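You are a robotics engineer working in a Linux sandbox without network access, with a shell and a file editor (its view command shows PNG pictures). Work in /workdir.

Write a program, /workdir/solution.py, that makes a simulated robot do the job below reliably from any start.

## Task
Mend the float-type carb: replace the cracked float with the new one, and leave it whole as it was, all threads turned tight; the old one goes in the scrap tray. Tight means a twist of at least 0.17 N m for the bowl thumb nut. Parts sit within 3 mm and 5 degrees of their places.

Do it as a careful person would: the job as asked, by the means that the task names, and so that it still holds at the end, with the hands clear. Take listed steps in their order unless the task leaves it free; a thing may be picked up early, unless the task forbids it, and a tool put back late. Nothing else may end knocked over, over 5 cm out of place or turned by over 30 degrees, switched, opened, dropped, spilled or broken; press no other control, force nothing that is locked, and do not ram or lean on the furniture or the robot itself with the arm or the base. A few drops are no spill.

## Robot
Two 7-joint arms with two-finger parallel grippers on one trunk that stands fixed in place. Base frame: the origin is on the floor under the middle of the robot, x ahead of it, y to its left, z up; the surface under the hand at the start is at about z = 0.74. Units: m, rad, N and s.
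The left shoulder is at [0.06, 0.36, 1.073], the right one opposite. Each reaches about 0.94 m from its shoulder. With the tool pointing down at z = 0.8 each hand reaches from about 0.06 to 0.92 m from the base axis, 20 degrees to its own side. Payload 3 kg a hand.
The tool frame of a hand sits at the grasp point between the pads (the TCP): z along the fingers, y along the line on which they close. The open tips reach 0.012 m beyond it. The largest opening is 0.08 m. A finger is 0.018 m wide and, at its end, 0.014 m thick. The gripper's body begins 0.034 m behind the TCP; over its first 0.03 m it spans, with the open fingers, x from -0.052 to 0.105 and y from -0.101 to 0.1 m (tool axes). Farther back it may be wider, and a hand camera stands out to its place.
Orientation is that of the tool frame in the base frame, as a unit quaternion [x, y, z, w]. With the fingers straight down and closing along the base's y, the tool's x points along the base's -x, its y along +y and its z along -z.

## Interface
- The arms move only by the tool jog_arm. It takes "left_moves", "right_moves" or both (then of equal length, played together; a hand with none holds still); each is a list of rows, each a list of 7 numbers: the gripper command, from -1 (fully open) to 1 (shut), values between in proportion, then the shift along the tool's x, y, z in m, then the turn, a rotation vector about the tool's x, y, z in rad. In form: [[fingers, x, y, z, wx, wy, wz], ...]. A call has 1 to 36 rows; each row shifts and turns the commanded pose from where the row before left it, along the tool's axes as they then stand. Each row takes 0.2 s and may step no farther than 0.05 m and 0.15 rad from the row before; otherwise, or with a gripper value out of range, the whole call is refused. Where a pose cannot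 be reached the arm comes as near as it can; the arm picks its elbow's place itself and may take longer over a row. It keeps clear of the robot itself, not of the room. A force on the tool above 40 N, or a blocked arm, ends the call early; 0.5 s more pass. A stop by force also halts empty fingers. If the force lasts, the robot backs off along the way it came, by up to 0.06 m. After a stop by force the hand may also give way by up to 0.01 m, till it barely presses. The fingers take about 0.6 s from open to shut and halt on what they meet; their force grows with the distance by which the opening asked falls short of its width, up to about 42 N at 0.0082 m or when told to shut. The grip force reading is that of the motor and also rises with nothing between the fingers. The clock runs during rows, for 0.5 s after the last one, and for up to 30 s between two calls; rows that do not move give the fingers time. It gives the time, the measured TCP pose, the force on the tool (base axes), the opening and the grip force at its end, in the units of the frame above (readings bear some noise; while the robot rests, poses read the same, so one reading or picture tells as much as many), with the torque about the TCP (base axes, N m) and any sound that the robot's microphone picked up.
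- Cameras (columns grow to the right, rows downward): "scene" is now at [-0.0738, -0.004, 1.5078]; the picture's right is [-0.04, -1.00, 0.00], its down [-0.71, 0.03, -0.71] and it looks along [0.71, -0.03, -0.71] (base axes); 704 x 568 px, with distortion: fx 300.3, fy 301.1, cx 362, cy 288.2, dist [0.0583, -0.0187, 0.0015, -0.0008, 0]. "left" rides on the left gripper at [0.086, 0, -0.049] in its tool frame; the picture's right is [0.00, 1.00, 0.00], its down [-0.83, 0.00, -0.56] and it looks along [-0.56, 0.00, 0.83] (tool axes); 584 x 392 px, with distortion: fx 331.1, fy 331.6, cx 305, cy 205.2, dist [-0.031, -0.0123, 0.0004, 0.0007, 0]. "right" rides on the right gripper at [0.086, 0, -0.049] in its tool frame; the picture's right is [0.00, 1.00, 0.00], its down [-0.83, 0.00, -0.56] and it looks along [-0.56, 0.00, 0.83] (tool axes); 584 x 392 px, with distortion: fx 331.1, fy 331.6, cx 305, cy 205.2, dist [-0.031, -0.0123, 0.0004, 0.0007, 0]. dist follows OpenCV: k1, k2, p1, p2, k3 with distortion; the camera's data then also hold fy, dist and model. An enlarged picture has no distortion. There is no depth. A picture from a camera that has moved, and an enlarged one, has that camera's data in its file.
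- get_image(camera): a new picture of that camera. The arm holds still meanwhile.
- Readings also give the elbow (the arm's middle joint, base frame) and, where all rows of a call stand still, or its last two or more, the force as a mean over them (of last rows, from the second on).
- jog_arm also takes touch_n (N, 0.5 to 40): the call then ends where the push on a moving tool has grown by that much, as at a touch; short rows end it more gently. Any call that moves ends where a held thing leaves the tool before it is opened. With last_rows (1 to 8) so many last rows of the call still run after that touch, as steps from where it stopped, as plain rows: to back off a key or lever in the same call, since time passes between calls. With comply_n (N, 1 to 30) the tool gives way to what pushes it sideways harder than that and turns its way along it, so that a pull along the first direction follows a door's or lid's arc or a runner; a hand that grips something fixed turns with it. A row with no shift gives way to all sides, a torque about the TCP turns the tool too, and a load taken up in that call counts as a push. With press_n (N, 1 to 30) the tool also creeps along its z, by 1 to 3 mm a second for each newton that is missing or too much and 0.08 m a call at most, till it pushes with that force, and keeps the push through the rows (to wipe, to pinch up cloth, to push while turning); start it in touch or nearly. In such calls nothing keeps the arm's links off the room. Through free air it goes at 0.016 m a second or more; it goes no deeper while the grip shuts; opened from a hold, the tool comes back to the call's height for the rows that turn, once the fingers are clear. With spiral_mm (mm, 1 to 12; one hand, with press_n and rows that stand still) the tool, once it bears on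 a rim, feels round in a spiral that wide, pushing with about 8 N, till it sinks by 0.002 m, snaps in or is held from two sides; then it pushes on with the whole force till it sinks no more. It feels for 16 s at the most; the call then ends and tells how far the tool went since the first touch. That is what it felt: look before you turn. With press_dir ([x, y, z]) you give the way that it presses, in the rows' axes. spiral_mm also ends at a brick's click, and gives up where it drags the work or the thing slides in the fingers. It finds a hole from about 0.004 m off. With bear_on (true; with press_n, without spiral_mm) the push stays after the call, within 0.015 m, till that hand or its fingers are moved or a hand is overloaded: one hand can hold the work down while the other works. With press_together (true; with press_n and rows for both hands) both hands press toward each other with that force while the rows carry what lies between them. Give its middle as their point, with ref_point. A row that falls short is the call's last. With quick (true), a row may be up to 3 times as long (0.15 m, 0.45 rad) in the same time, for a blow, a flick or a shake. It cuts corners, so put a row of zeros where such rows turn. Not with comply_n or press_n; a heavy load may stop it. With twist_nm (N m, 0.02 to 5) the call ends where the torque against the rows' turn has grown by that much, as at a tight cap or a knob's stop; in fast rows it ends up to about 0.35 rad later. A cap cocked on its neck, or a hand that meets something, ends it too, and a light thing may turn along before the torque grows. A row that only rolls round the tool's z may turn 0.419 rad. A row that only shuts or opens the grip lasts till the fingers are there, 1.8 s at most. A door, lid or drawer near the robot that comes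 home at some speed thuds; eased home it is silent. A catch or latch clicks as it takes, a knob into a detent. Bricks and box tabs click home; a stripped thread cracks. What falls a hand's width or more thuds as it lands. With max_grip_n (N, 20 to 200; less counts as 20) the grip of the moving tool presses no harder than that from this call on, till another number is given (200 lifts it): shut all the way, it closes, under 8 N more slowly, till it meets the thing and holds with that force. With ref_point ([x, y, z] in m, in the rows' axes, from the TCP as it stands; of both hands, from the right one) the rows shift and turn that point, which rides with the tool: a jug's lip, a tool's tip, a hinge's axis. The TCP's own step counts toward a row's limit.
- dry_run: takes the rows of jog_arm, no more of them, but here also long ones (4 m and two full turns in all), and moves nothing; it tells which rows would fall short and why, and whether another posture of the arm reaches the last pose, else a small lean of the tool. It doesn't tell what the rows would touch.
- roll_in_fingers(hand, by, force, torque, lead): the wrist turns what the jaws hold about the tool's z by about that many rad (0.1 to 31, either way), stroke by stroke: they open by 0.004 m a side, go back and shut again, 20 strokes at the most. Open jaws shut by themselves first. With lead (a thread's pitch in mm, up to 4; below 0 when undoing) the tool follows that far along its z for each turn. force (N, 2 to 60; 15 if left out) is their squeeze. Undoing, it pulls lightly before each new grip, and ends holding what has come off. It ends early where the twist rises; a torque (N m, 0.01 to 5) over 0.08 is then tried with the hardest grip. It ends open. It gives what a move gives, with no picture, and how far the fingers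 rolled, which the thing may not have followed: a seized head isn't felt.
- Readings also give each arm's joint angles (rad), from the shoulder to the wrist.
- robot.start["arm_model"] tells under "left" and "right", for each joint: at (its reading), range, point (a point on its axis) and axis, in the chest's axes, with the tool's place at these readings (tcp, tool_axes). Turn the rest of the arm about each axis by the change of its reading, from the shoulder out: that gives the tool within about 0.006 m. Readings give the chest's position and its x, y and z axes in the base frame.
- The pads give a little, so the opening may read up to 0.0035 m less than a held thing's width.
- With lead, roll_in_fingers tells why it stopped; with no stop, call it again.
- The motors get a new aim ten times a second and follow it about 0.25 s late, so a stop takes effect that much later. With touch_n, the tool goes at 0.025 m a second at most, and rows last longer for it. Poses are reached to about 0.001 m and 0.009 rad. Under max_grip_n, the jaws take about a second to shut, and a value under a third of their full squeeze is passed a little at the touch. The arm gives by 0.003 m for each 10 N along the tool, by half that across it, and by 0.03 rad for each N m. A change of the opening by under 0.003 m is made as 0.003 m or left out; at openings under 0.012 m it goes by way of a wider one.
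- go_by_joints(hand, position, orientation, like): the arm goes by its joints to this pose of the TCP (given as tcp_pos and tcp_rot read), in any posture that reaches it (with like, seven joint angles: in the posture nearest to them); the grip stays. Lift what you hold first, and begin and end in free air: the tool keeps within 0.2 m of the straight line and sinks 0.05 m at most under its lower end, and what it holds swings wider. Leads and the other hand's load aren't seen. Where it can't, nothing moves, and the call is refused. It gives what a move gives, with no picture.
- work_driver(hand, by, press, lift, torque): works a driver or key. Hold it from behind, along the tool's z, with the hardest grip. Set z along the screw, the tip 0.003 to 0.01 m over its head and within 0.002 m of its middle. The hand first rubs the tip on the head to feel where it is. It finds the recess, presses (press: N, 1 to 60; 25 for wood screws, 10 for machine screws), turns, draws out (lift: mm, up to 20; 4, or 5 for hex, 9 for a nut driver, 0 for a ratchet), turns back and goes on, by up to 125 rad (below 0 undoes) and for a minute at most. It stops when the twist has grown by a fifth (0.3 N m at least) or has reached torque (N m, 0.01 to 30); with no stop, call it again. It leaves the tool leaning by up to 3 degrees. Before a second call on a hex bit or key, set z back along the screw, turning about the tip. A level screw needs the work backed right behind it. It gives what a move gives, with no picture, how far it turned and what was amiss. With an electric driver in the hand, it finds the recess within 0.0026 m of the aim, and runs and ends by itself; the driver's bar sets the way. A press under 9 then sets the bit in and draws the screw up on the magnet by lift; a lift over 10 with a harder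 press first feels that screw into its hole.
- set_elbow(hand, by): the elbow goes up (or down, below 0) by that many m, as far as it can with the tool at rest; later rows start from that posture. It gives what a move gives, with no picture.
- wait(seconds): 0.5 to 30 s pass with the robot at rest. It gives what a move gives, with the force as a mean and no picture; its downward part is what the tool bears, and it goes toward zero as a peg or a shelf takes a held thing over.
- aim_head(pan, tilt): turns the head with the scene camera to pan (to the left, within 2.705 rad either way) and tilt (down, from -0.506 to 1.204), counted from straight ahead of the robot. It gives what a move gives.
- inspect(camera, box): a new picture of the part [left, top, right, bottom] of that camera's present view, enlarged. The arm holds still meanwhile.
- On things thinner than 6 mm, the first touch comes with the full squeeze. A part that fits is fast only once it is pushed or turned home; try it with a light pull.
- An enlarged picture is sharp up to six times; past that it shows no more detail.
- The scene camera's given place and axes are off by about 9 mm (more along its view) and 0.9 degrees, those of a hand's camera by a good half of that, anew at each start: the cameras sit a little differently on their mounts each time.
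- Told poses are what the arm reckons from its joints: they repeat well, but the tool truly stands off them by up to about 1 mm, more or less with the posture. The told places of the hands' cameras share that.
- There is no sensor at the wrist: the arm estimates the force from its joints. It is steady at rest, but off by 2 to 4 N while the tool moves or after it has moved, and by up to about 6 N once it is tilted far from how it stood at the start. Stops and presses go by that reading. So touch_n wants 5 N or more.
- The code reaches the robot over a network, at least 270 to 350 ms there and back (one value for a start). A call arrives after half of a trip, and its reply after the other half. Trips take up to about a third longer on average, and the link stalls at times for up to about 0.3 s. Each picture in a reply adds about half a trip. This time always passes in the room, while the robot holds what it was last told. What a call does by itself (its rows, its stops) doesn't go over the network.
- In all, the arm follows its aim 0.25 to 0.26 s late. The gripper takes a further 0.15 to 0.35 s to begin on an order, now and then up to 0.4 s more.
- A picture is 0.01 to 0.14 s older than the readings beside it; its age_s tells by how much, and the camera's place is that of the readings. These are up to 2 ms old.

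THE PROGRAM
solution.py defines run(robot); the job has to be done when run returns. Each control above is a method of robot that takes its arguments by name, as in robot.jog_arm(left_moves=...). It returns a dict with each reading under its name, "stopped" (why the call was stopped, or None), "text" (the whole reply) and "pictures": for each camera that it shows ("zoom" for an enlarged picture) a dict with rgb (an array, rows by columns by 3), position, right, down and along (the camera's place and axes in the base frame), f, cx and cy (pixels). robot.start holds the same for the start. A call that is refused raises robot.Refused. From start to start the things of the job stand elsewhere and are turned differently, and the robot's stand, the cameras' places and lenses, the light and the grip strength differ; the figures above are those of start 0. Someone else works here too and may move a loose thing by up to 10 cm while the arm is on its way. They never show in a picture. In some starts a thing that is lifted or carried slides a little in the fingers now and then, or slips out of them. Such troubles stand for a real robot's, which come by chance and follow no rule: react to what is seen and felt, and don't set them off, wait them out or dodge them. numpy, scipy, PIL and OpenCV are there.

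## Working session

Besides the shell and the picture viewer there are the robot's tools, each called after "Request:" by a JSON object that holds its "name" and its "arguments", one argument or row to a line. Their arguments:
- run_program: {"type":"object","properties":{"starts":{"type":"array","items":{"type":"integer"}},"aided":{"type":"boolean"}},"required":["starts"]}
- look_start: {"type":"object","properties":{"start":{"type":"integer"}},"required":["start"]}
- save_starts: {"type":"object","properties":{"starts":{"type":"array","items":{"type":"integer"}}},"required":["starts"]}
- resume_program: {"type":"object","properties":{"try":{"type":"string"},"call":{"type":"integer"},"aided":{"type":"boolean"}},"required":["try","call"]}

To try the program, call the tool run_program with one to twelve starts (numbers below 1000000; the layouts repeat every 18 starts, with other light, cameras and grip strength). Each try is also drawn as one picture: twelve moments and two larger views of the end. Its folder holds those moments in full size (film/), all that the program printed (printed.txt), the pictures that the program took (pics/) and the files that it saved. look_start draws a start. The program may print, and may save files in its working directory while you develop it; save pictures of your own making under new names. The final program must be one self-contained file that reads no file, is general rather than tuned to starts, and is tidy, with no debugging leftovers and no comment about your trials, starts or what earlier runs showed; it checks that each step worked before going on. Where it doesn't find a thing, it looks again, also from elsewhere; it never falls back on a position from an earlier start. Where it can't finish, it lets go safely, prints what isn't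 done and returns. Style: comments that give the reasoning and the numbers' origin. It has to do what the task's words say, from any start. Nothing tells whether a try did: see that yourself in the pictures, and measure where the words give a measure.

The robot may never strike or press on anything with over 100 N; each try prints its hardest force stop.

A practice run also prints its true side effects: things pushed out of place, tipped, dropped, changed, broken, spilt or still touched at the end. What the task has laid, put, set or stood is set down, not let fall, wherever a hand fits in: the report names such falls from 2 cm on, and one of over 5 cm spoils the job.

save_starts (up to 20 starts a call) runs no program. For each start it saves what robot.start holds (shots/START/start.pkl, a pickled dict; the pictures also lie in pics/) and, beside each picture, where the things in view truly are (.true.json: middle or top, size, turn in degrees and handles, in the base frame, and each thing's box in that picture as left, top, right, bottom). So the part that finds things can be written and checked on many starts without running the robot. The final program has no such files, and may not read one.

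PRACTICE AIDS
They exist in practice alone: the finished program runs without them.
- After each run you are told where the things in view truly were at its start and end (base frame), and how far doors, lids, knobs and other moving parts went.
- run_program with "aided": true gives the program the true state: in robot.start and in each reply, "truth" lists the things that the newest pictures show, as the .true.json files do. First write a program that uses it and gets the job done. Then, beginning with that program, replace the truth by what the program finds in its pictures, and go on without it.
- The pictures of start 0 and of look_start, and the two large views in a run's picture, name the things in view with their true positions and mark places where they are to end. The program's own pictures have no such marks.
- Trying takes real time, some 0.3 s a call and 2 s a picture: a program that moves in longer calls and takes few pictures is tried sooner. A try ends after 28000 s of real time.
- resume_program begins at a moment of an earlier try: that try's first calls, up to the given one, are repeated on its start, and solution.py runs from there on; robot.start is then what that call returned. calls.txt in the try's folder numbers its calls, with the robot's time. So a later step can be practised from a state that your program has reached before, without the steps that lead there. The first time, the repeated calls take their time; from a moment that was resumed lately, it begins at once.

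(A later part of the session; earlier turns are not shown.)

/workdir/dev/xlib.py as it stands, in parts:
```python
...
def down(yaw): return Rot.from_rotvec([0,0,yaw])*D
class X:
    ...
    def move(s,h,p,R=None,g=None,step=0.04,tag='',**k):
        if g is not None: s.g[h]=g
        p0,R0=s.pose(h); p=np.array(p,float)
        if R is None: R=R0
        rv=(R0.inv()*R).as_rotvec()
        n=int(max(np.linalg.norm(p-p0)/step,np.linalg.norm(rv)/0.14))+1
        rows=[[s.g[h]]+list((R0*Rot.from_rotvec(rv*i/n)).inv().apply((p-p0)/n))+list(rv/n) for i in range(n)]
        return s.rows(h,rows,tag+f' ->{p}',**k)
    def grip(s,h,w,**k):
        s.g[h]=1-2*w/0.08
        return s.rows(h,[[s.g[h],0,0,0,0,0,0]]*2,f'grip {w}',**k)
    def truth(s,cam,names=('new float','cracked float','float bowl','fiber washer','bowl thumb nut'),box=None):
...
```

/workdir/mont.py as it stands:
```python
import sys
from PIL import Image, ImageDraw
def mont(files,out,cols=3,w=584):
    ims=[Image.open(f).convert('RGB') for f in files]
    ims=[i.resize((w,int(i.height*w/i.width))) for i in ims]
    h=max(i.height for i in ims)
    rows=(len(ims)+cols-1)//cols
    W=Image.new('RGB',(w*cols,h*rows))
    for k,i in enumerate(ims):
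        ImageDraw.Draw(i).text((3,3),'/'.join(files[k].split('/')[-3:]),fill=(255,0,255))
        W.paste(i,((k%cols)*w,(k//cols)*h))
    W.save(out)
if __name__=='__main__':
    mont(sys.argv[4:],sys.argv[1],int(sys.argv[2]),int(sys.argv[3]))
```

```bash
cd /workdir; d=$(ls -d runs/* | tail -1); cat $d/printed.txt | grep -v "T new" | cut -c1-190| head -70; ls $d/pics/*.png | xargs -n1 basename | tr '\n' ' '
```

```text
[256.3] jog_arm  ->[0.67 0.05 0.88] p=[0.6705 0.0498 0.8801] rv=[-0.004  0.     0.004] F=[1.6, -0.7, 1.6] T=[0.24, 0.18, 0.0] w=0.0398 gf=0.0 stop=None
[257.9] jog_arm  ->[0.67  0.05  0.847] p=[0.6703 0.0499 0.8467] rv=[ 0.006  0.002 -0.006] F=[1.6, -2.0, 1.0] T=[0.21, 0.15, 0.2] w=0.0398 gf=0.1 stop=None
[259.5] jog_arm grip 0.0 p=[0.6703 0.05   0.8469] rv=[ 0.006  0.002 -0.006] F=[1.6, -2.2, 1.2] T=[0.21, 0.15, 0.21] w=0.0186 gf=41.6 stop=None
      T float bowl [0.67, 0.05, 0.817] -90.0 0 [0.798, 0.837]
      T fiber washer [0.67, 0.05, 0.839] -90.0 0 [0.836, 0.841]
      T bowl thumb nut [0.55, 0.15, 0.747] 16.0 0 [0.74, 0.754]
[261.6] jog_arm  ->[0.67 0.05 0.88] p=[0.6697 0.0503 0.8804] rv=[-0.002 -0.006  0.002] F=[1.7, -1.4, 0.3] T=[0.23, 0.18, -0.12] w=0.0186 gf=41.9 stop=None
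      T float bowl [0.67, 0.05, 0.817] -90.0 0 [0.798, 0.837]
      T fiber washer [0.67, 0.05, 0.872] -90.0 1 [0.87, 0.874]
      T bowl thumb nut [0.55, 0.15, 0.747] 16.0 0 [0.74, 0.754]
      T float bowl [0.67, 0.05, 0.817] -90.0 0 [0.798, 0.837]
      T fiber washer [0.67, 0.05, 0.872] -90.0 1 [0.869, 0.874]
      T bowl thumb nut [0.55, 0.15, 0.747] 16.0 0 [0.74, 0.754]
[264.2] jog_arm  ->[0.55 0.08 0.88] p=[0.5495 0.0801 0.88  ] rv=[-0.004  0.     0.002] F=[2.1, 0.1, 1.2] T=[-0.05, 0.1, -0.03] w=0.0186 gf=42.3 stop=None
[265.8] jog_arm  ->[0.55  0.08  0.765] p=[0.5503 0.0801 0.7647] rv=[0.006 0.002 0.002] F=[1.9, -1.0, 0.1] T=[0.19, 0.24, 0.08] w=0.0186 gf=42.1 stop=None
[267.5] jog_arm  ->[0.55  0.08  0.745] p=[0.5507 0.0798 0.7522] rv=[-0.004  0.002  0.002] F=[1.6, -1.5, 0.9] T=[0.27, 0.17, 0.14] w=0.0186 gf=42.0 stop=stopped in row 1 (left hand): the forc
      | stopped in row 1 (left hand): the force on the tool changed by as much as was asked; the commanded pose now lies on the row's line, as far along as the tool got
      T float bowl [0.67, 0.05, 0.817] -90.0 0 [0.798, 0.837]
      T fiber washer [0.55, 0.08, 0.744] -90.0 0 [0.742, 0.746]
      T bowl thumb nut [0.55, 0.15, 0.747] 16.0 0 [0.74, 0.754]
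[269.6] jog_arm grip 0.04 p=[0.5507 0.0799 0.7522] rv=[-0.004  0.002  0.002] F=[1.9, -1.7, 0.4] T=[0.28, 0.19, 0.12] w=0.0398 gf=0.1 stop=None
[271.2] jog_arm  ->[0.55 0.08 0.88] p=[0.5491 0.0801 0.8796] rv=[ 0.004 -0.004 -0.008] F=[1.2, -1.2, 0.6] T=[0.04, 0.08, 0.02] w=0.0798 gf=0.1 stop=None
      T float bowl [0.67, 0.05, 0.817] -90.0 0 [0.798, 0.837]
      T fiber washer [0.55, 0.08, 0.742] -90.0 0 [0.74, 0.744]
      T bowl thumb nut [0.55, 0.15, 0.747] 16.0 0 [0.74, 0.754]
[273.3] jog_arm  ->[0.67 0.05 0.88] p=[0.6701 0.0498 0.88  ] rv=[-0.002  0.004  0.008] F=[1.8, -1.0, 0.3] T=[-0.1, 0.12, 0.11] w=0.0798 gf=0.1 stop=None
      T float bowl [0.67, 0.05, 0.817] -90.0 0 [0.798, 0.837]
      T fiber washer [0.55, 0.08, 0.742] -90.0 0 [0.74, 0.744]
      T bowl thumb nut [0.55, 0.15, 0.747] 16.0 0 [0.74, 0.754]
[275.7] jog_arm  ->[0.67  0.05  0.828] p=[0.6704 0.0501 0.8283] rv=[-0.004  0.     0.   ] F=[0.5, -2.5, 0.5] T=[0.32, 0.13, 0.04] w=0.0798 gf=0.1 stop=None
[278.0] jog_arm grip 0.0 p=[0.6703 0.0501 0.8283] rv=[-0.004  0.     0.   ] F=[0.7, -2.7, 0.4] T=[0.33, 0.16, 0.06] w=0.0529 gf=42.1 stop=None
      T float bowl [0.67, 0.05, 0.817] -90.0 0 [0.798, 0.837]
      T bowl thumb nut [0.55, 0.15, 0.747] 16.0 0 [0.74, 0.754]
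[280.7] jog_arm  ->[0.67 0.05 0.89] p=[0.6699 0.0501 0.8893] rv=[0.006 0.    0.   ] F=[1.0, -2.0, -0.3] T=[0.3, 0.13, 0.03] w=0.0529 gf=41.9 stop=None
      T float bowl [0.67, 0.05, 0.878] -90.0 0 [0.859, 0.898]
      T bowl thumb nut [0.55, 0.15, 0.747] 16.0 0 [0.74, 0.754]
      T cracked float [0.67, 0.05, 0.811] -90.0 0 [0.802, 0.821]
[282.8] jog_arm  ->[0.55 0.   0.89] p=[0.5496 0.0007 0.8896] rv=[ 0.006 -0.002  0.   ] F=[0.6, -2.2, -1.1] T=[0.24, 0.1, 0.12] w=0.0529 gf=41.9 stop=None
[284.2] jog_arm  ->[0.55 0.   0.78] p=[ 0.551  -0.0013  0.781 ] rv=[-0.006 -0.002  0.002] F=[0.8, -2.5, 0.4] T=[0.32, 0.03, -0.02] w=0.0529 gf=42.3 stop=None
[285.9] jog_arm  ->[0.55 0.   0.76] p=[ 0.5498 -0.0009  0.77  ] rv=[-0.004 -0.002  0.   ] F=[1.5, -0.7, 1.4] T=[0.22, 0.16, 0.11] w=0.0529 gf=41.1 stop=stopped in row 1 (left hand): the forc
      | stopped in row 1 (left hand): the force on the tool changed by as much as was asked; the commanded pose now lies on the row's line, as far along as the tool got
      T float bowl [0.55, -0.001, 0.759] -90.0 0 [0.74, 0.779]
      T fiber washer [0.55, 0.08, 0.742] -90.0 0 [0.74, 0.744]
      T bowl thumb nut [0.55, 0.15, 0.747] 16.0 0 [0.74, 0.754]
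[288.0] jog_arm grip 0.08 p=[ 0.5498 -0.0009  0.77  ] rv=[-0.004 -0.002  0.   ] F=[2.0, -1.2, 0.9] T=[0.25, 0.15, 0.12] w=0.0798 gf=0.1 stop=None
[289.4] jog_arm  ->[0.55 0.   0.88] p=[0.5503 0.0003 0.8799] rv=[ 0.002  0.002 -0.002] F=[1.9, -3.6, 0.6] T=[0.29, 0.25, 0.01] w=0.0798 gf=0.0 stop=None
      T float bowl [0.55, -0.001, 0.759] -90.0 0 [0.74, 0.778]
      T fiber washer [0.55, 0.08, 0.742] -90.0 0 [0.74, 0.744]
      T bowl thumb nut [0.55, 0.15, 0.747] 16.0 0 [0.74, 0.754]
      T cracked float [0.67, 0.05, 0.811] -90.0 0 [0.802, 0.821]
[291.4] jog_arm  ->[0.67 0.05 0.88] p=[0.6695 0.0494 0.8805] rv=[-0.006  0.008 -0.004] F=[1.5, -1.6, 1.4] T=[0.13, 0.24, -0.02] w=0.0798 gf=0.2 stop=None
      T float bowl [0.55, -0.001, 0.759] -90.0 0 [0.74, 0.778]
      T bowl thumb nut [0.55, 0.15, 0.747] 16.0 0 [0.74, 0.754]
      T cracked float [0.67, 0.05, 0.811] -90.0 0 [0.802, 0.821]
      T float bowl [0.55, -0.001, 0.759] -90.0 0 [0.74, 0.778]
      T bowl thumb nut [0.55, 0.15, 0.747] 16.0 0 [0.74, 0.754]
      T cracked float [0.67, 0.05, 0.811] -90.0 0 [0.802, 0.821]
[293.3] jog_arm  ->[0.7  0.05 0.88] p=[0.7009 0.0507 0.8804] rv=[ 0.006 -0.004 -0.004] F=[1.9, -2.5, -1.5] T=[0.23, 0.23, -0.05] w=0.0798 gf=0.1 stop=None
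      T float bowl [0.55, -0.001, 0.759] -90.0 0 [0.74, 0.778]
      T bowl thumb nut [0.55, 0.15, 0.747] 16.0 0 [0.74, 0.754]
      T cracked float [0.67, 0.05, 0.811] -90.0 0 [0.802, 0.821]
      T float bowl [0.55, -0.001, 0.759] -90.0 0 [0.74, 0.778]
      T bowl thumb nut [0.55, 0.15, 0.747] 16.0 0 [0.74, 0.754]
      T cracked float [0.67, 0.05, 0.811] -90.0 0 [0.802, 0.821]
[297.3] jog_arm  ->[0.67 0.05 0.88] p=[0.67   0.0502 0.8791] rv=[-0.0066 -0.0022  1.5099] F=[1.8, -2.5, 1.9] T=[0.4, 0.16, 0.05] w=0.0798 gf=0.0 stop=None
      T float bowl [0.55, -0.001, 0.759] -90.0 0 [0.74, 0.778]
      T fiber washer [0.55, 0.08, 0.742] -90.0 0 [0.74, 0.744]
      T bowl thumb nut [0.55, 0.15, 0.747] 16.0 0 [0.74, 0.754]
      T cracked float [0.67, 0.05, 0.811] -90.0 0 [0.802, 0.821]
      T float bowl [0.55, -0.001, 0.759] -90.0 0 [0.74, 0.778]
057_left.png 059_left.png 060_zoom.png 065_left.png 068_left.png 070_zoom.png 073_left.png 075_left.png 080_left.png 083_left.png 085_left.png 086_zoom.png 088_left.png 089_zoom.png 091_left.png 092_zoom.png 097_left.png 099_left.png 100_zoom.png 101_zoom.png 103_zoom.png 106_zoom.png 
```

```bash
cd /workdir/runs/005_start0/pics; python3 /workdir/mont.py /workdir/pics/a.png 3 584 060_zoom.png 070_zoom.png 075_left.png 083_left.png 086_zoom.png 089_zoom.png 092_zoom.png 099_left.png 100_zoom.png 101_zoom.png 103_zoom.png 106_zoom.png
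```

```text
(no output)
```

View /workdir/pics/a.png

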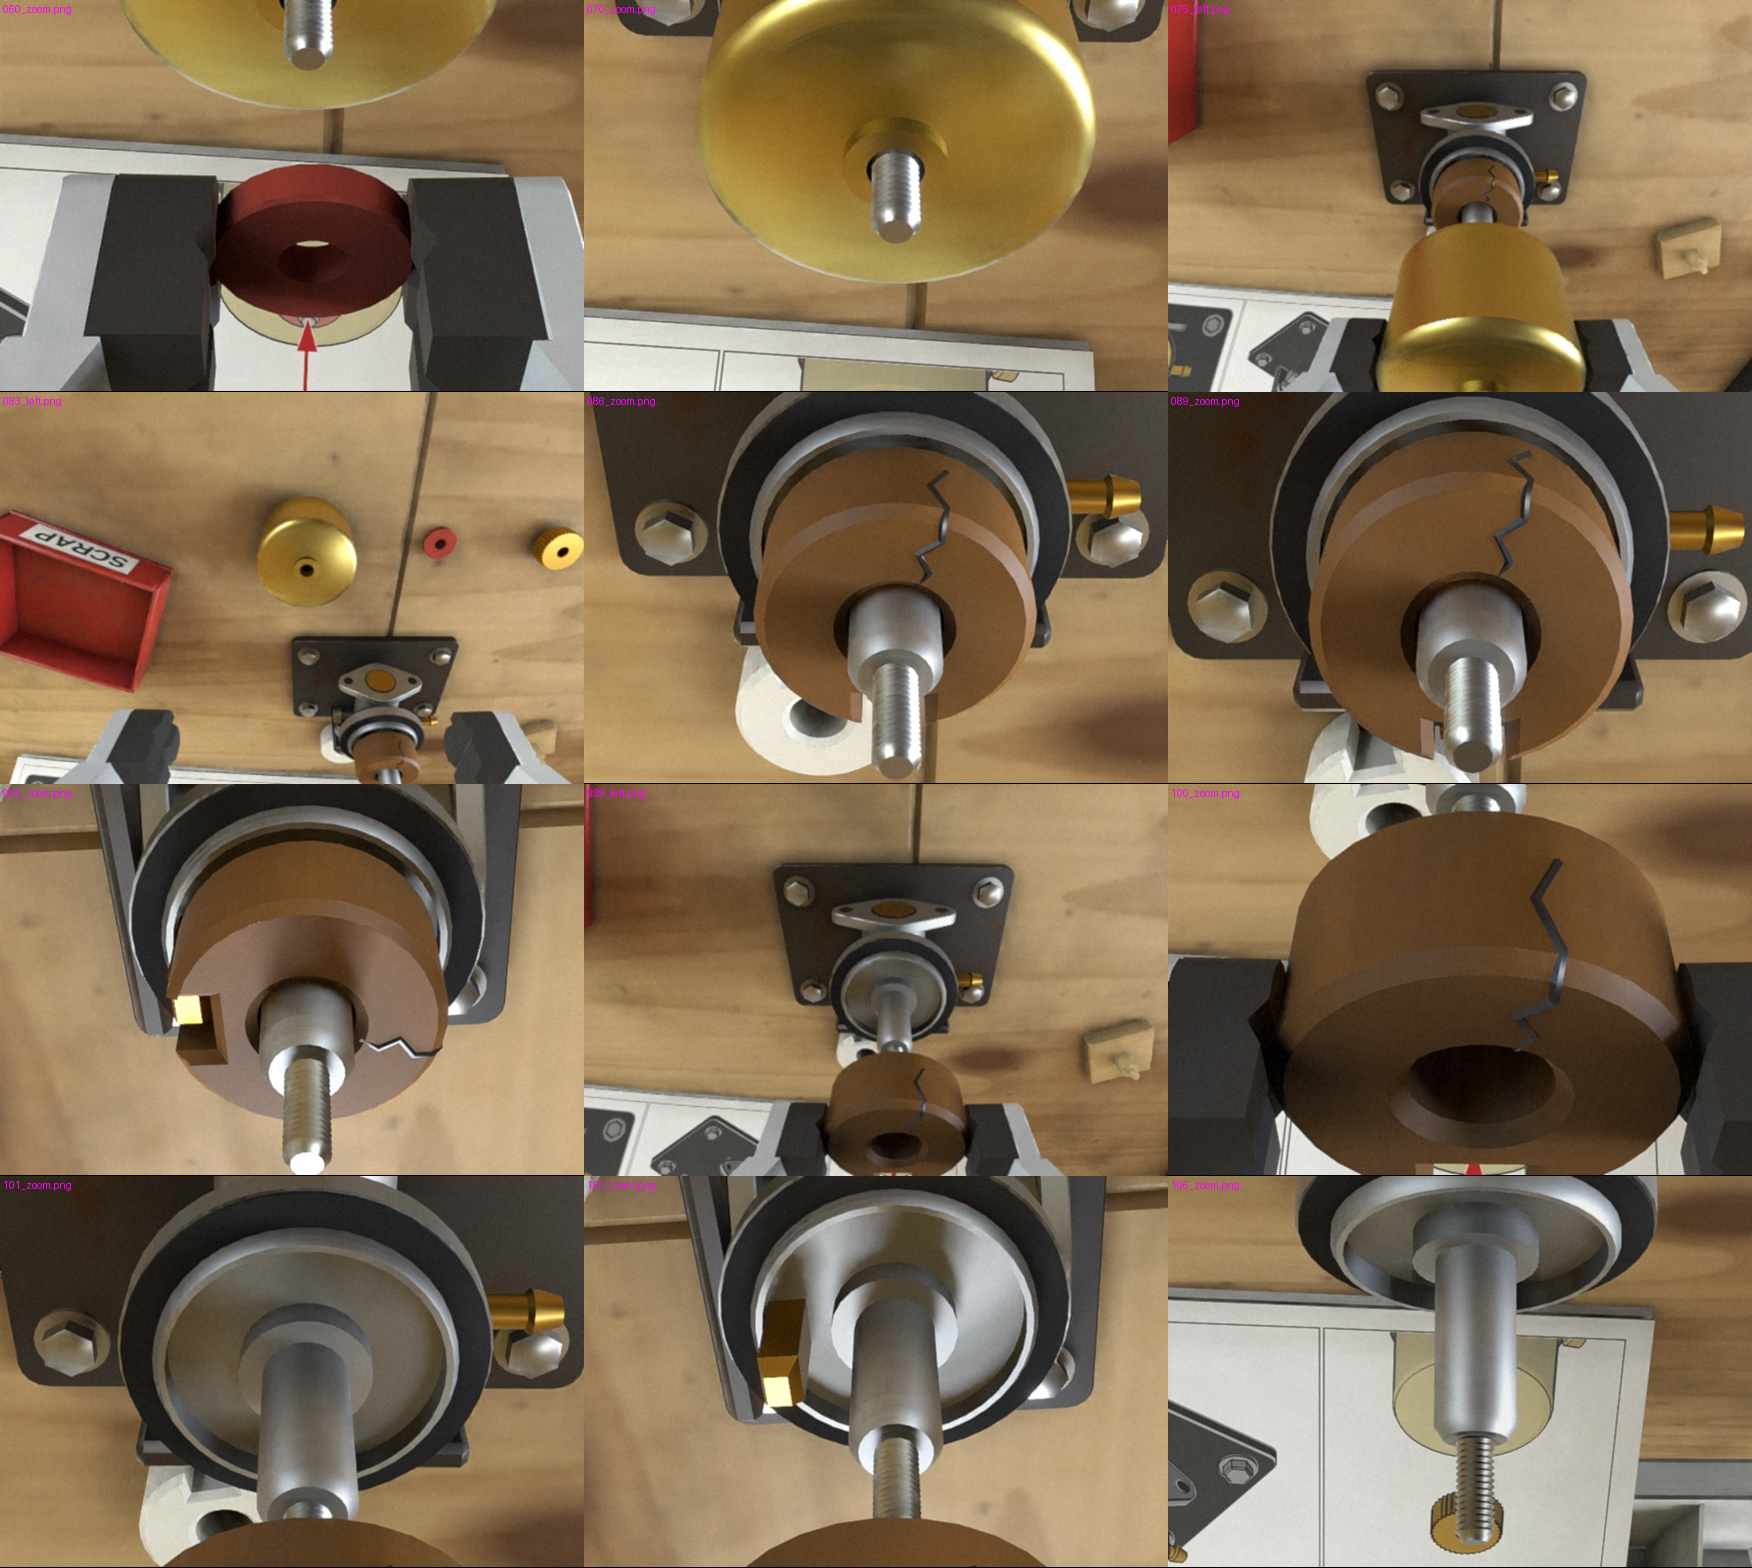

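```bash
cd /workdir; tail -12 runs/005_start0/calls.txt | tr '\n' ';'; cat > dev/e4.py <<'EOF'
def run(robot):
    x=X(robot); h='left'
    P=np.array([0.55,0.12,1.0])
    x.move(h,P,D,g=-0.0)
    # right camera looks along +y at the left hand
    x.move('right',[0.50,-0.22,1.05],down(np.pi/2))
    Rr=Rot.from_rotvec([0,0,np.pi/2])*Rot.from_rotvec([0,-0.976,0])*D
    x.move('right',[0.55,-0.13,1.10],Rr)
    for yaw in [0,np.pi/2]:
        x.move(h,P,down(yaw))
        r=robot.get_image(camera='right')
        print({k:v for k,v in r['pictures']['right'].items() if k!='rgb'})
    x.move(h,P,D)
    x.move('right',[0.55,-0.13,1.00],Rr)
    r=robot.get_image(camera='right')
    x.move(h,[0.5,0.10,1.1],Rot.from_rotvec([-1.2,0,0])*D)
    r=robot.get_image(camera='right')
    x.move('right',[0.55,-0.13,1.10],Rr)
    r=robot.get_image(camera='right')
EOF
cat dev/xlib.py dev/e4.py > solution.py
```

```text
78 301.3 s jog_arm;79 303.6 s jog_arm;80 305.7 s jog_arm;81 306.0 s get_image;82 308.0 s jog_arm;83 308.3 s get_image;84 308.8 s inspect;85 309.3 s inspect;86 312.4 s jog_arm;87 312.7 s inspect;88 316.1 s jog_arm;89 316.4 s inspect;
```

Request:
{"name": "run_program", "arguments": {
  "starts": [0]
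}}

```text
start 0: the program ran to its end; ended at 23 s after 14 calls; force stops 0; side effects: none; picture: runs/006_start0/film.png
truly, at the start (base frame, m): new float middle [0.747, 0.033, 0.749], turned 102.0 degrees; float bowl middle [0.67, 0.05, 0.817], turned -90.0 degrees; fiber washer middle [0.67, 0.05, 0.838], turned -90.0 degrees; bowl thumb nut middle [0.67, 0.05, 0.847], turned -90.0 degrees; scrap tray top [0.594, -0.153, 0.744], turned -114.0 degrees; scrap tray middle [0.594, -0.153, 0.754], turned -114.0 degrees; push rod middle [0.773, 0.321, 0.801], turned -90.0 degrees; head nut middle [0.59, 0.38, 0.748], turned -90.0 degrees; push rod middle [0.774, 0.371, 0.801], turned -90.0 degrees; rocker arm middle [0.685, 0.345, 0.746], turned -90.0 degrees; head nut middle [0.59, 0.43, 0.748], turned -90.0 degrees; rocker arm middle [0.685, 0.4, 0.746], turned -90.0 degrees; rocker nut middle [0.65, 0.465, 0.749], turned -90.0 degrees; head nut middle [0.59, 0.48, 0.748], turned -90.0 degrees; push rod stand middle [0.775, 0.345, 0.758], turned -90.0 degrees; blue valve spring middle [0.71, 0.465, 0.752], turned -90.0 degrees
truly, at the end (base frame, m): new float middle [0.747, 0.033, 0.749], turned 102.0 degrees; float bowl middle [0.67, 0.05, 0.817], turned -90.0 degrees; fiber washer middle [0.67, 0.05, 0.838], turned -90.0 degrees; bowl thumb nut middle [0.67, 0.05, 0.847], turned -90.0 degrees; scrap tray top [0.594, -0.153, 0.744], turned -114.0 degrees; scrap tray middle [0.594, -0.153, 0.754], turned -114.0 degrees; carburetor leaflet middle [0.906, -0.105, 0.873], turned -95.0 degrees
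[1.9] jog_arm  ->[0.55 0.12 1.  ] p=[0.5496 0.1203 1.0002] rv=[ 0.004 -0.002  0.   ] F=[1.3, -2.6, -0.2] T=[0.32, 0.17, 0.01] w=0.04 gf=0.1 stop=None
[5.1] jog_arm  ->[ 0.5  -0.22  1.05] p=[ 0.5001 -0.2199  1.05  ] rv=[-0.0044  0.0022  1.5736] F=[1.7, -1.6, 1.0] T=[0.14, 0.35, 0.05] w=0.08 gf=0.0 stop=None
[7.5] jog_arm  ->[ 0.55 -0.13  1.1 ] p=[ 0.55   -0.1305  1.1005] rv=[ 0.7625 -0.7648  1.4354] F=[2.6, 1.9, 0.8] T=[-0.18, 0.23, 0.33] w=0.08 gf=0.1 stop=None
[8.5] jog_arm  ->[0.55 0.12 1.  ] p=[0.5499 0.1201 1.    ] rv=[ 0.     0.    -0.002] F=[0.3, -1.7, -0.7] T=[0.21, 0.11, 0.09] w=0.04 gf=0.1 stop=None
{'position': array([ 0.5503, -0.2192,  1.0563]), 'right': array([-1.    , -0.0007,  0.0001]), 'down': array([ 0.0001, -0.0056,  1.    ]), 'along': array([-0.0007,  1.    ,  0.0056]), 'f': 331.1, 'cx': 305.0, 'cy': 205.2, 'fy': 331.6, 'dist': array([-0.031 , -0.0123,  0.0004,  0.0007,  0.    ]), 'model': 'radial', 'age_s': 0.046}
[12.2] jog_arm  ->[0.55 0.12 1.  ] p=[0.5499 0.1201 1.    ] rv=[ 0.0022 -0.0022  1.5736] F=[1.3, -2.3, -0.1] T=[0.13, 0.2, 0.06] w=0.04 gf=0.0 stop=None
{'position': array([ 0.5503, -0.2192,  1.0563]), 'right': array([-1.    , -0.0006, -0.    ]), 'down': array([-0.    , -0.0057,  1.    ]), 'along': array([-0.0007,  1.    ,  0.0057]), 'f': 331.1, 'cx': 305.0, 'cy': 205.2, 'fy': 331.6, 'dist': array([-0.031 , -0.0123,  0.0004,  0.0007,  0.    ]), 'model': 'radial', 'age_s': 0.036}
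[15.9] jog_arm  ->[0.55 0.12 1.  ] p=[0.5498 0.1199 1.0002] rv=[ 0.     0.    -0.002] F=[1.2, -2.0, -0.1] T=[0.24, 0.11, -0.06] w=0.04 gf=0.0 stop=None
[17.3] jog_arm  ->[ 0.55 -0.13  1.  ] p=[ 0.5497 -0.1299  1.    ] rv=[ 0.7651 -0.7674  1.436 ] F=[1.7, 1.1, 1.4] T=[-0.06, 0.28, 0.43] w=0.08 gf=0.0 stop=None
[20.4] jog_arm  ->[0.5 0.1 1.1] p=[0.5006 0.1005 1.1001] rv=[-1.2026  0.      0.    ] F=[2.9, -2.3, -1.7] T=[-0.21, -0.27, -0.64] w=0.04 gf=0.0 stop=None
[22.2] jog_arm  ->[ 0.55 -0.13  1.1 ] p=[ 0.5508 -0.1292  1.1002] rv=[ 0.7563 -0.7517  1.4301] F=[3.1, 2.3, 0.6] T=[-0.22, 0.32, 0.16] w=0.08 gf=0.0 stop=None
```

```bash
cd /workdir; d=$(ls -d runs/* | tail -1); cat $d/printed.txt | cut -c1-250| head -70; python3 mont.py pics/a.png 3 584 $(ls $d/pics/*_right.png | tail -5)
```

```text
[1.9] jog_arm  ->[0.55 0.12 1.  ] p=[0.5496 0.1203 1.0002] rv=[ 0.004 -0.002  0.   ] F=[1.3, -2.6, -0.2] T=[0.32, 0.17, 0.01] w=0.04 gf=0.1 stop=None
[5.1] jog_arm  ->[ 0.5  -0.22  1.05] p=[ 0.5001 -0.2199  1.05  ] rv=[-0.0044  0.0022  1.5736] F=[1.7, -1.6, 1.0] T=[0.14, 0.35, 0.05] w=0.08 gf=0.0 stop=None
[7.5] jog_arm  ->[ 0.55 -0.13  1.1 ] p=[ 0.55   -0.1305  1.1005] rv=[ 0.7625 -0.7648  1.4354] F=[2.6, 1.9, 0.8] T=[-0.18, 0.23, 0.33] w=0.08 gf=0.1 stop=None
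[8.5] jog_arm  ->[0.55 0.12 1.  ] p=[0.5499 0.1201 1.    ] rv=[ 0.     0.    -0.002] F=[0.3, -1.7, -0.7] T=[0.21, 0.11, 0.09] w=0.04 gf=0.1 stop=None
{'position': array([ 0.5503, -0.2192,  1.0563]), 'right': array([-1.    , -0.0007,  0.0001]), 'down': array([ 0.0001, -0.0056,  1.    ]), 'along': array([-0.0007,  1.    ,  0.0056]), 'f': 331.1, 'cx': 305.0, 'cy': 205.2, 'fy': 331.6, 'dist': array([-
[12.2] jog_arm  ->[0.55 0.12 1.  ] p=[0.5499 0.1201 1.    ] rv=[ 0.0022 -0.0022  1.5736] F=[1.3, -2.3, -0.1] T=[0.13, 0.2, 0.06] w=0.04 gf=0.0 stop=None
{'position': array([ 0.5503, -0.2192,  1.0563]), 'right': array([-1.    , -0.0006, -0.    ]), 'down': array([-0.    , -0.0057,  1.    ]), 'along': array([-0.0007,  1.    ,  0.0057]), 'f': 331.1, 'cx': 305.0, 'cy': 205.2, 'fy': 331.6, 'dist': array([-
[15.9] jog_arm  ->[0.55 0.12 1.  ] p=[0.5498 0.1199 1.0002] rv=[ 0.     0.    -0.002] F=[1.2, -2.0, -0.1] T=[0.24, 0.11, -0.06] w=0.04 gf=0.0 stop=None
[17.3] jog_arm  ->[ 0.55 -0.13  1.  ] p=[ 0.5497 -0.1299  1.    ] rv=[ 0.7651 -0.7674  1.436 ] F=[1.7, 1.1, 1.4] T=[-0.06, 0.28, 0.43] w=0.08 gf=0.0 stop=None
[20.4] jog_arm  ->[0.5 0.1 1.1] p=[0.5006 0.1005 1.1001] rv=[-1.2026  0.      0.    ] F=[2.9, -2.3, -1.7] T=[-0.21, -0.27, -0.64] w=0.04 gf=0.0 stop=None
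[22.2] jog_arm  ->[ 0.55 -0.13  1.1 ] p=[ 0.5508 -0.1292  1.1002] rv=[ 0.7563 -0.7517  1.4301] F=[3.1, 2.3, 0.6] T=[-0.22, 0.32, 0.16] w=0.08 gf=0.0 stop=None
```

View /workdir/pics/a.png

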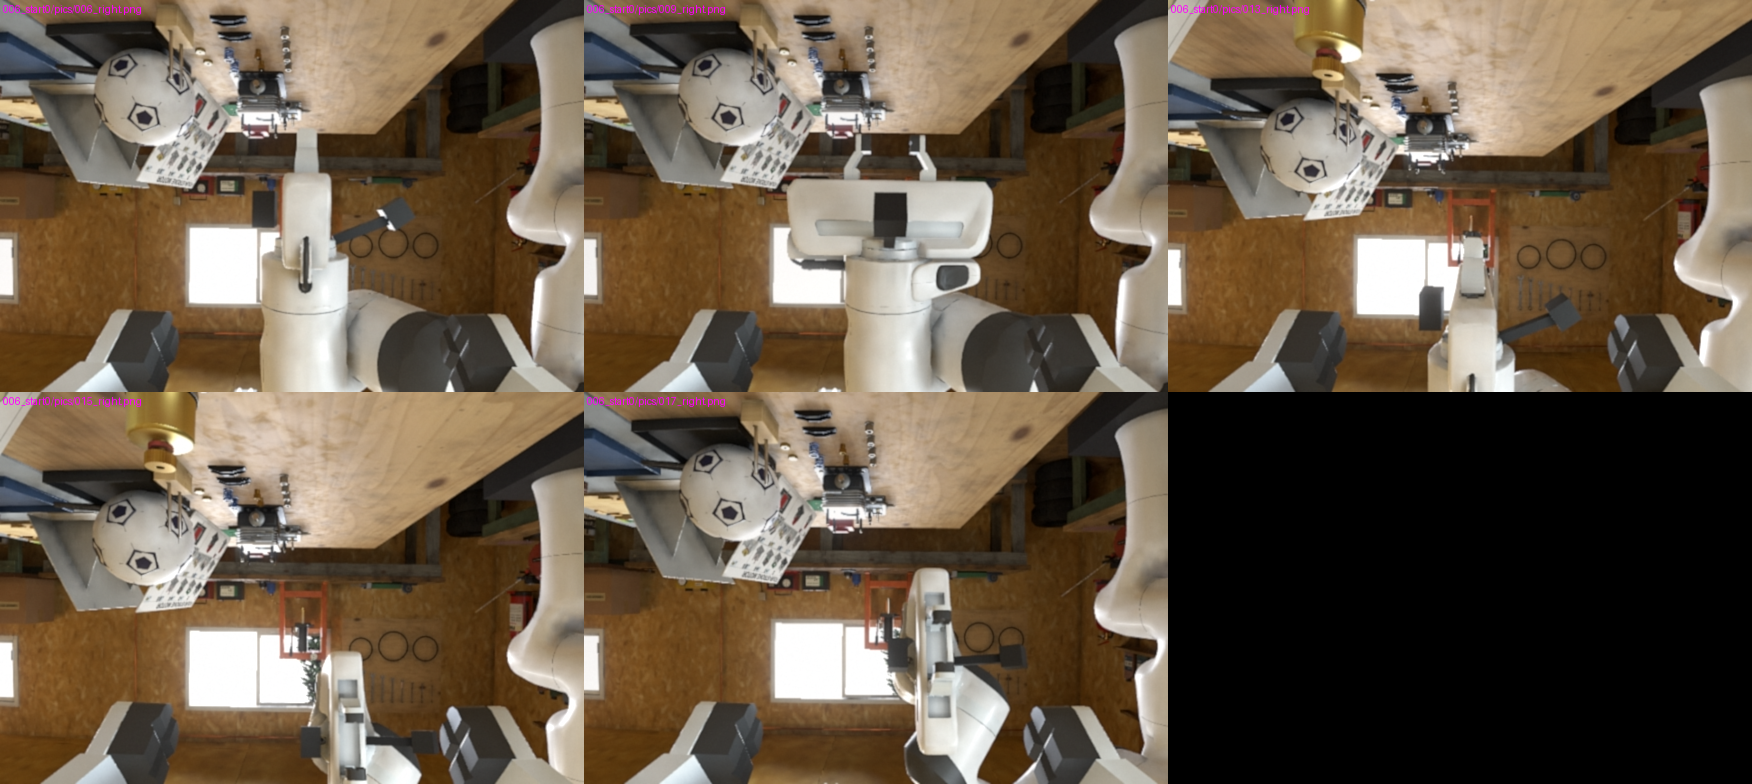

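```bash
cd /workdir; python3 -c "
from PIL import Image, ImageDraw
import json,numpy as np
# draw a metric grid (tool axes) over the side views of the left hand
out=Image.new('RGB',(1800,900))
for k,n in enumerate(['006','008']):
    im=Image.open(f'runs/006_start0/pics/{n}_right.png').convert('RGB'); j=json.load(open(f'runs/006_start0/pics/{n}_right.json'))
    box=(190,110,430,350); s=900/240
    im=im.crop(box).resize((900,900),Image.BICUBIC); d=ImageDraw.Draw(im)
    def pr(P):
        v=np.array(P)-j['position']; z=v@j['along']; return ((j['f']*(v@j['right'])/z+j['cx']+.5-box[0])*s,(j['fy']*(v@j['down'])/z+j['cy']+.5-box[1])*s)
    for a in np.arange(-0.12,0.121,0.02):
        d.line([pr([0.55+a,0.12,0.98]),pr([0.55+a,0.12,1.2])],fill=(0,255,0)); d.text(pr([0.55+a,0.12,0.98]),f'{-a*1000:.0f}',fill=(0,0,255))
    for z in np.arange(0,0.201,0.02):
        d.line([pr([0.43,0.12,1+z]),pr([0.67,0.12,1+z])],fill=(0,255,0)); d.text(pr([0.665,0.12,1+z]),f'{z*1000:.0f}',fill=(255,255,0))
    out.paste(im,(900*k,0))
out.save('pics/a.png')
"
```

```text
Traceback (most recent call last):
  File "<string>", line 7, in <module>
    im=Image.open(f'runs/006_start0/pics/{n}_right.png').convert('RGB'); j=json.load(open(f'runs/006_start0/pics/{n}_right.json'))
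       ~~~~~~~~~~^^^^^^^^^^^^^^^^^^^^^^^^^^^^^^^^^^^^^^^
FileNotFoundError: [Errno 2] No such file or directory: 'runs/006_start0/pics/008_right.png'
```

View /workdir/pics/a.png

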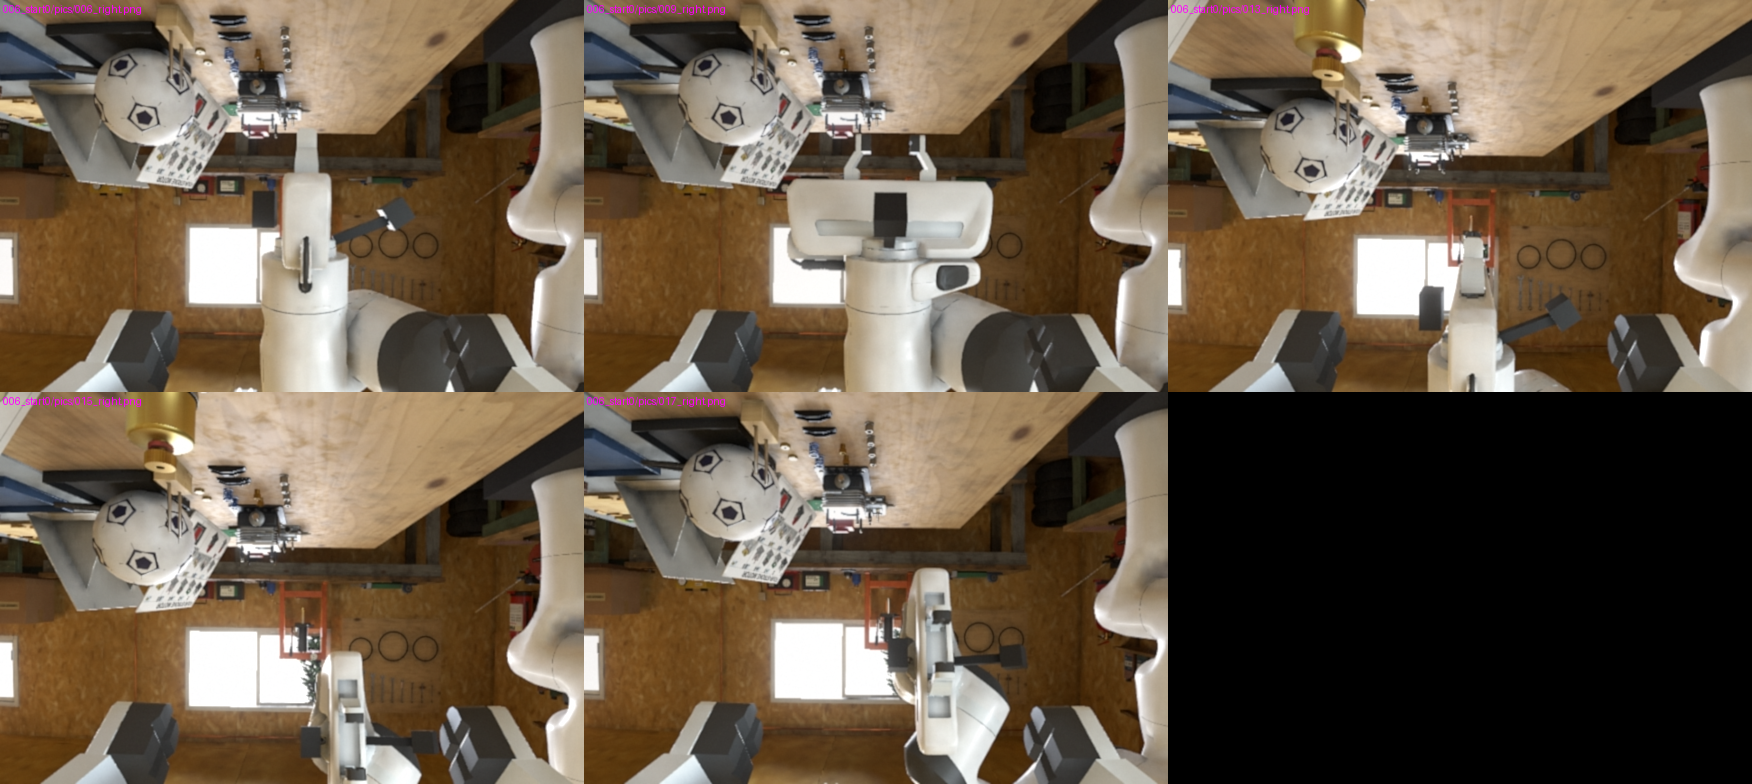

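```bash
cd /workdir; python3 -c "
from PIL import Image, ImageDraw
import json,glob,numpy as np
out=Image.new('RGB',(1400,700))
fs=sorted(glob.glob('runs/006_start0/pics/*_right.png'))[-5:-3]
for k,n in enumerate(fs):
    im=Image.open(n).convert('RGB'); j=json.load(open(n[:-3]+'json'))
    box=(190,110,430,350); s=700/240
    im=im.crop(box).resize((700,700),Image.BICUBIC); d=ImageDraw.Draw(im)
    def pr(P):
        v=np.array(P)-j['position']; z=v@j['along']; return ((j['f']*(v@j['right'])/z+j['cx']+.5-box[0])*s,(j['fy']*(v@j['down'])/z+j['cy']+.5-box[1])*s)
    for a in np.arange(-0.12,0.121,0.02):
        d.line([pr([0.55+a,0.12,0.98]),pr([0.55+a,0.12,1.2])],fill=(0,255,0)); d.text(pr([0.55+a,0.12,0.98]),f'{-a*1000:.0f}',fill=(0,0,255))
    for z in np.arange(0,0.201,0.02):
        d.line([pr([0.43,0.12,1+z]),pr([0.67,0.12,1+z])],fill=(0,255,0)); d.text(pr([0.665,0.12,1+z]),f'{z*1000:.0f}',fill=(255,255,0))
    out.paste(im,(700*k,0))
out.save('pics/a.png')
"
```

```text
(no output)
```

View /workdir/pics/a.png

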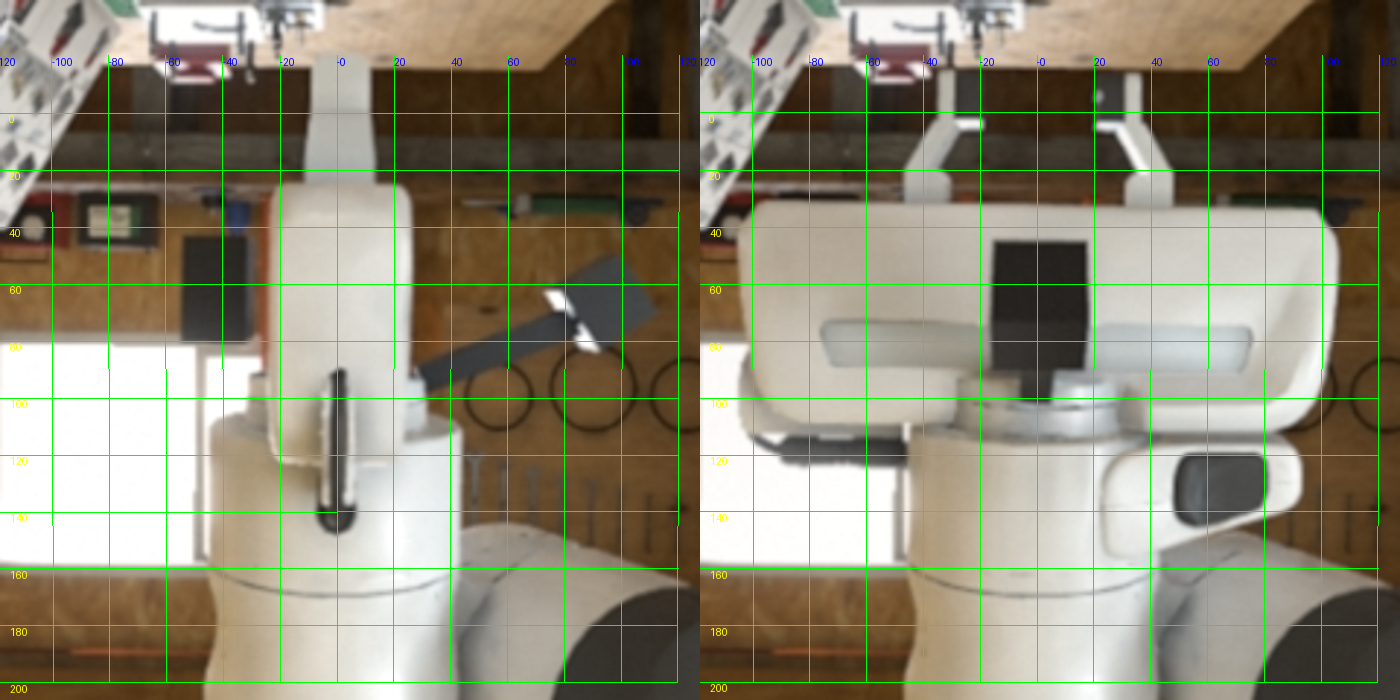

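```bash
cd /workdir; cat > dev/e5.py <<'EOF'
def run(robot):
    x=X(robot); h='left'; x.g[h]=1
    C=np.array([0.67,0.05])
    def to(p,R=D,**k):
        x.move(h,p,R,**k)
    def T(n,box=None): return x.truth(h,names=n,box=box)
    r=np.radians
    to([0.594,-0.153,0.87],down(r(-24)))
    T(['cracked float'])
    to([0.594,-0.153,0.775],down(r(-24)))
    to([0.594,-0.153,0.755],down(r(-24)),touch_n=6)
    x.grip(h,0.048)
    to([0.594,-0.153,0.89],down(r(-24)))
    T(['cracked float'])
    y=r(22)
    to([0.747,0.033,0.89],down(y),g=-0.4)
    T(['new float'])
    T(['new float'],[255,100,355,200])
    to([0.747,0.033,0.82],down(y),touch_n=6)
    T(['new float'])
    to([0.747,0.033,0.761],down(y),touch_n=6)
    x.grip(h,0)
    T(['new float'])
    to([0.747,0.033,0.885],down(y))
    to([*C,0.885],down(y))
    to([*C,0.885],down(y-r(96)))
    y=y-r(192)
    to([*C,0.880],down(y))
    T(['new float'])
    T(['new float'],[160,192,450,392])
    to([*C,0.845],down(y),touch_n=6)
    T(['new float'])
    to([*C,0.815],down(y),touch_n=6)
    T(['new float'])
    x.grip(h,0.05)
    to([*C,0.88],down(y))
    T(['new float'],[205,150,405,284])
    to([*C,0.88],down(y/2))
    to([0.55,-0.001,0.88],g=-1)
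    to([0.55,-0.001,0.772])
    x.grip(h,0)
    T(['float bowl'])
    to([0.55,-0.001,0.89])
    to([*C,0.89])
    T(['float bowl'])
    to([*C,0.86],touch_n=6)
    to([*C,0.82],touch_n=6)
    T(['float bowl'])
    x.grip(h,0.07)
    to([*C,0.88])
    T(['float bowl'])
    to([0.55,0.08,0.88],g=0)
    to([0.55,0.08,0.765])
    to([0.55,0.08,0.745],touch_n=6)
    x.grip(h,0)
    T(['fiber washer'])
    to([0.55,0.08,0.88])
    to([*C,0.87])
    T(['fiber washer'])
    T(['fiber washer'],[205,258,405,392])
    to([*C,0.84],touch_n=6)
    T(['fiber washer'])
    x.grip(h,0.035)
    to([*C,0.88])
    T(['fiber washer'])
    to([0.55,0.15,0.88],g=0)
    to([0.55,0.15,0.755])
    x.grip(h,0)
    to([0.55,0.15,0.88])
    to([*C,0.87])
    T(['bowl thumb nut'])
    to([*C,0.85],touch_n=6)
    T(['bowl thumb nut'])
EOF
cat dev/xlib.py dev/e5.py > solution.py
```

```text
(no output)
```

Request:
{"name": "resume_program", "arguments": {
  "try": "runs/005_start0",
  "call": 82,
  "aided": true
}}

```text
start 0: the program ran to its end; ended at 399 s after 64 calls; force stops 0; side effects: none; picture: runs/007_start0/film.png
truly, at the start (base frame, m): new float middle [0.747, 0.033, 0.749], turned 102.0 degrees; float bowl middle [0.67, 0.05, 0.817], turned -90.0 degrees; fiber washer middle [0.67, 0.05, 0.838], turned -90.0 degrees; bowl thumb nut middle [0.67, 0.05, 0.847], turned -90.0 degrees; scrap tray top [0.594, -0.153, 0.744], turned -114.0 degrees; scrap tray middle [0.594, -0.153, 0.754], turned -114.0 degrees; push rod middle [0.773, 0.321, 0.801], turned -90.0 degrees; head nut middle [0.59, 0.38, 0.748], turned -90.0 degrees; push rod middle [0.774, 0.371, 0.801], turned -90.0 degrees; rocker arm middle [0.685, 0.345, 0.746], turned -90.0 degrees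; head nut middle [0.59, 0.43, 0.748], turned -90.0 degrees; rocker arm middle [0.685, 0.4, 0.746], turned -90.0 degrees; rocker nut middle [0.65, 0.465, 0.749], turned -90.0 degrees; head nut middle [0.59, 0.48, 0.748], turned -90.0 degrees; push rod stand middle [0.775, 0.345, 0.758], turned -90.0 degrees; blue valve spring middle [0.71, 0.465, 0.752], turned -90.0 degrees
truly, at the end (base frame, m): float bowl middle [0.67, 0.049, 0.817], turned -89.0 degrees; fiber washer middle [0.67, 0.05, 0.839], turned -88.0 degrees; bowl thumb nut middle [0.642, 0.144, 0.747], turned 16.0 degrees; cracked float middle [0.595, -0.153, 0.753], turned -114.0 degrees; scrap tray top [0.594, -0.153, 0.744], turned -114.0 degrees; washer peg middle [0.756, 0.215, 0.754], turned -69.0 degrees; scrap tray middle [0.594, -0.153, 0.754], turned -114.0 degrees; carburetor leaflet middle [0.906, -0.105, 0.873], turned -95.0 degrees; push rod middle [0.773, 0.321, 0.801], turned -90.0 degrees; rocker arm middle [0.685, 0.345, 0.746], turned -90.0 degrees; push rod stand middle [0.775, 0.345, 0.758], turned -90.0 degrees; push rod middle [0.774, 0.371, 0.801], turned -90.0 degrees; head nut middle [0.59, 0.38, 0.748], turned -90.0 degrees; rocker arm middle [0.685, 0.4, 0.746], turned -90.0 degrees; head nut middle [0.59, 0.43, 0.748], turned -90.0 degrees; rocker nut middle [0.65, 0.465, 0.749], turned -90.0 degrees
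93 0.8706] rv=[-0.002 -0.002  0.004] F=[0.5, -3.2, 2.0] T=[0.14, 0.03, 0.11] w=0.0186 gf=42.0 stop=None
      T fiber washer [0.671, 0.049, 0.86] -89.0 0 [0.858, 0.862]
      T fiber washer [0.671, 0.049, 0.86] -89.0 0 [0.858, 0.862]
[383.9] jog_arm  ->[0.67 0.05 0.84] p=[0.6699 0.0497 0.8581] rv=[-0.002  0.    -0.006] F=[-0.2, -1.7, 0.8] T=[0.19, 0.15, -0.03] w=0.0184 gf=41.6 stop=stopped in row 1 (left hand): the force on the tool changed by as much as was asked; the commanded pose now lies on the row's line, as far along as the tool got
      | stopped in row 1 (left hand): the force on the tool changed by as much as was asked; the commanded pose now lies on the row's line, as far along as the tool got
      T fiber washer [0.671, 0.049, 0.848] -90.0 0 [0.846, 0.85]
[386.0] jog_arm grip 0.035 p=[0.6702 0.0493 0.8586] rv=[-0.002 -0.002 -0.006] F=[1.2, -2.1, 1.2] T=[0.23, 0.14, -0.06] w=0.0354 gf=0.0 stop=None
[387.0] jog_arm  ->[0.67 0.05 0.88] p=[0.6698 0.0501 0.8792] rv=[-0.002 -0.002  0.004] F=[0.7, -2.6, -0.8] T=[0.3, -0.04, 0.05] w=0.0354 gf=0.1 stop=None
      T fiber washer [0.67, 0.05, 0.839] -88.0 0 [0.837, 0.841]
[389.1] jog_arm  ->[0.55 0.15 0.88] p=[0.5495 0.15   0.8815] rv=[ 0.004 -0.002  0.004] F=[0.0, -1.8, 0.6] T=[0.26, -0.05, 0.08] w=0.0396 gf=0.0 stop=None
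[390.8] jog_arm  ->[0.55  0.15  0.755] p=[0.5503 0.15   0.7552] rv=[-0.002  0.004 -0.006] F=[0.6, -1.6, 0.7] T=[0.2, 0.14, 0.0] w=0.0396 gf=0.0 stop=None
[392.4] jog_arm grip 0 p=[0.5502 0.1501 0.7551] rv=[-0.002  0.004 -0.006] F=[0.8, -1.3, 0.7] T=[0.15, 0.16, 0.03] w=0.0 gf=32.6 stop=None
[394.2] jog_arm  ->[0.55 0.15 0.88] p=[0.5501 0.1497 0.8795] rv=[ 0.006 -0.004  0.004] F=[-0.5, -2.3, 1.5] T=[0.23, 0.02, -0.01] w=0.0 gf=32.0 stop=None
[395.8] jog_arm  ->[0.67 0.05 0.87] p=[0.6693 0.0496 0.8699] rv=[-0.002  0.006 -0.004] F=[0.2, -2.0, 0.6] T=[0.13, 0.11, 0.09] w=0.0 gf=32.4 stop=None
      T bowl thumb nut [0.642, 0.144, 0.747] 16.0 0 [0.74, 0.754]
[398.0] jog_arm  ->[0.67 0.05 0.85] p=[0.6701 0.0497 0.8592] rv=[-0.006  0.004 -0.002] F=[1.3, -0.6, 1.2] T=[0.03, 0.12, 0.1] w=0.0 gf=32.6 stop=stopped in row 1 (left hand): the force on the tool changed by as much as was asked; the commanded pose now lies on the row's line, as far along as the tool got
      | stopped in row 1 (left hand): the force on the tool changed by as much as was asked; the commanded pose now lies on the row's line, as far along as the tool got
      T bowl thumb nut [0.642, 0.144, 0.747] 16.0 0 [0.74, 0.754]
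```

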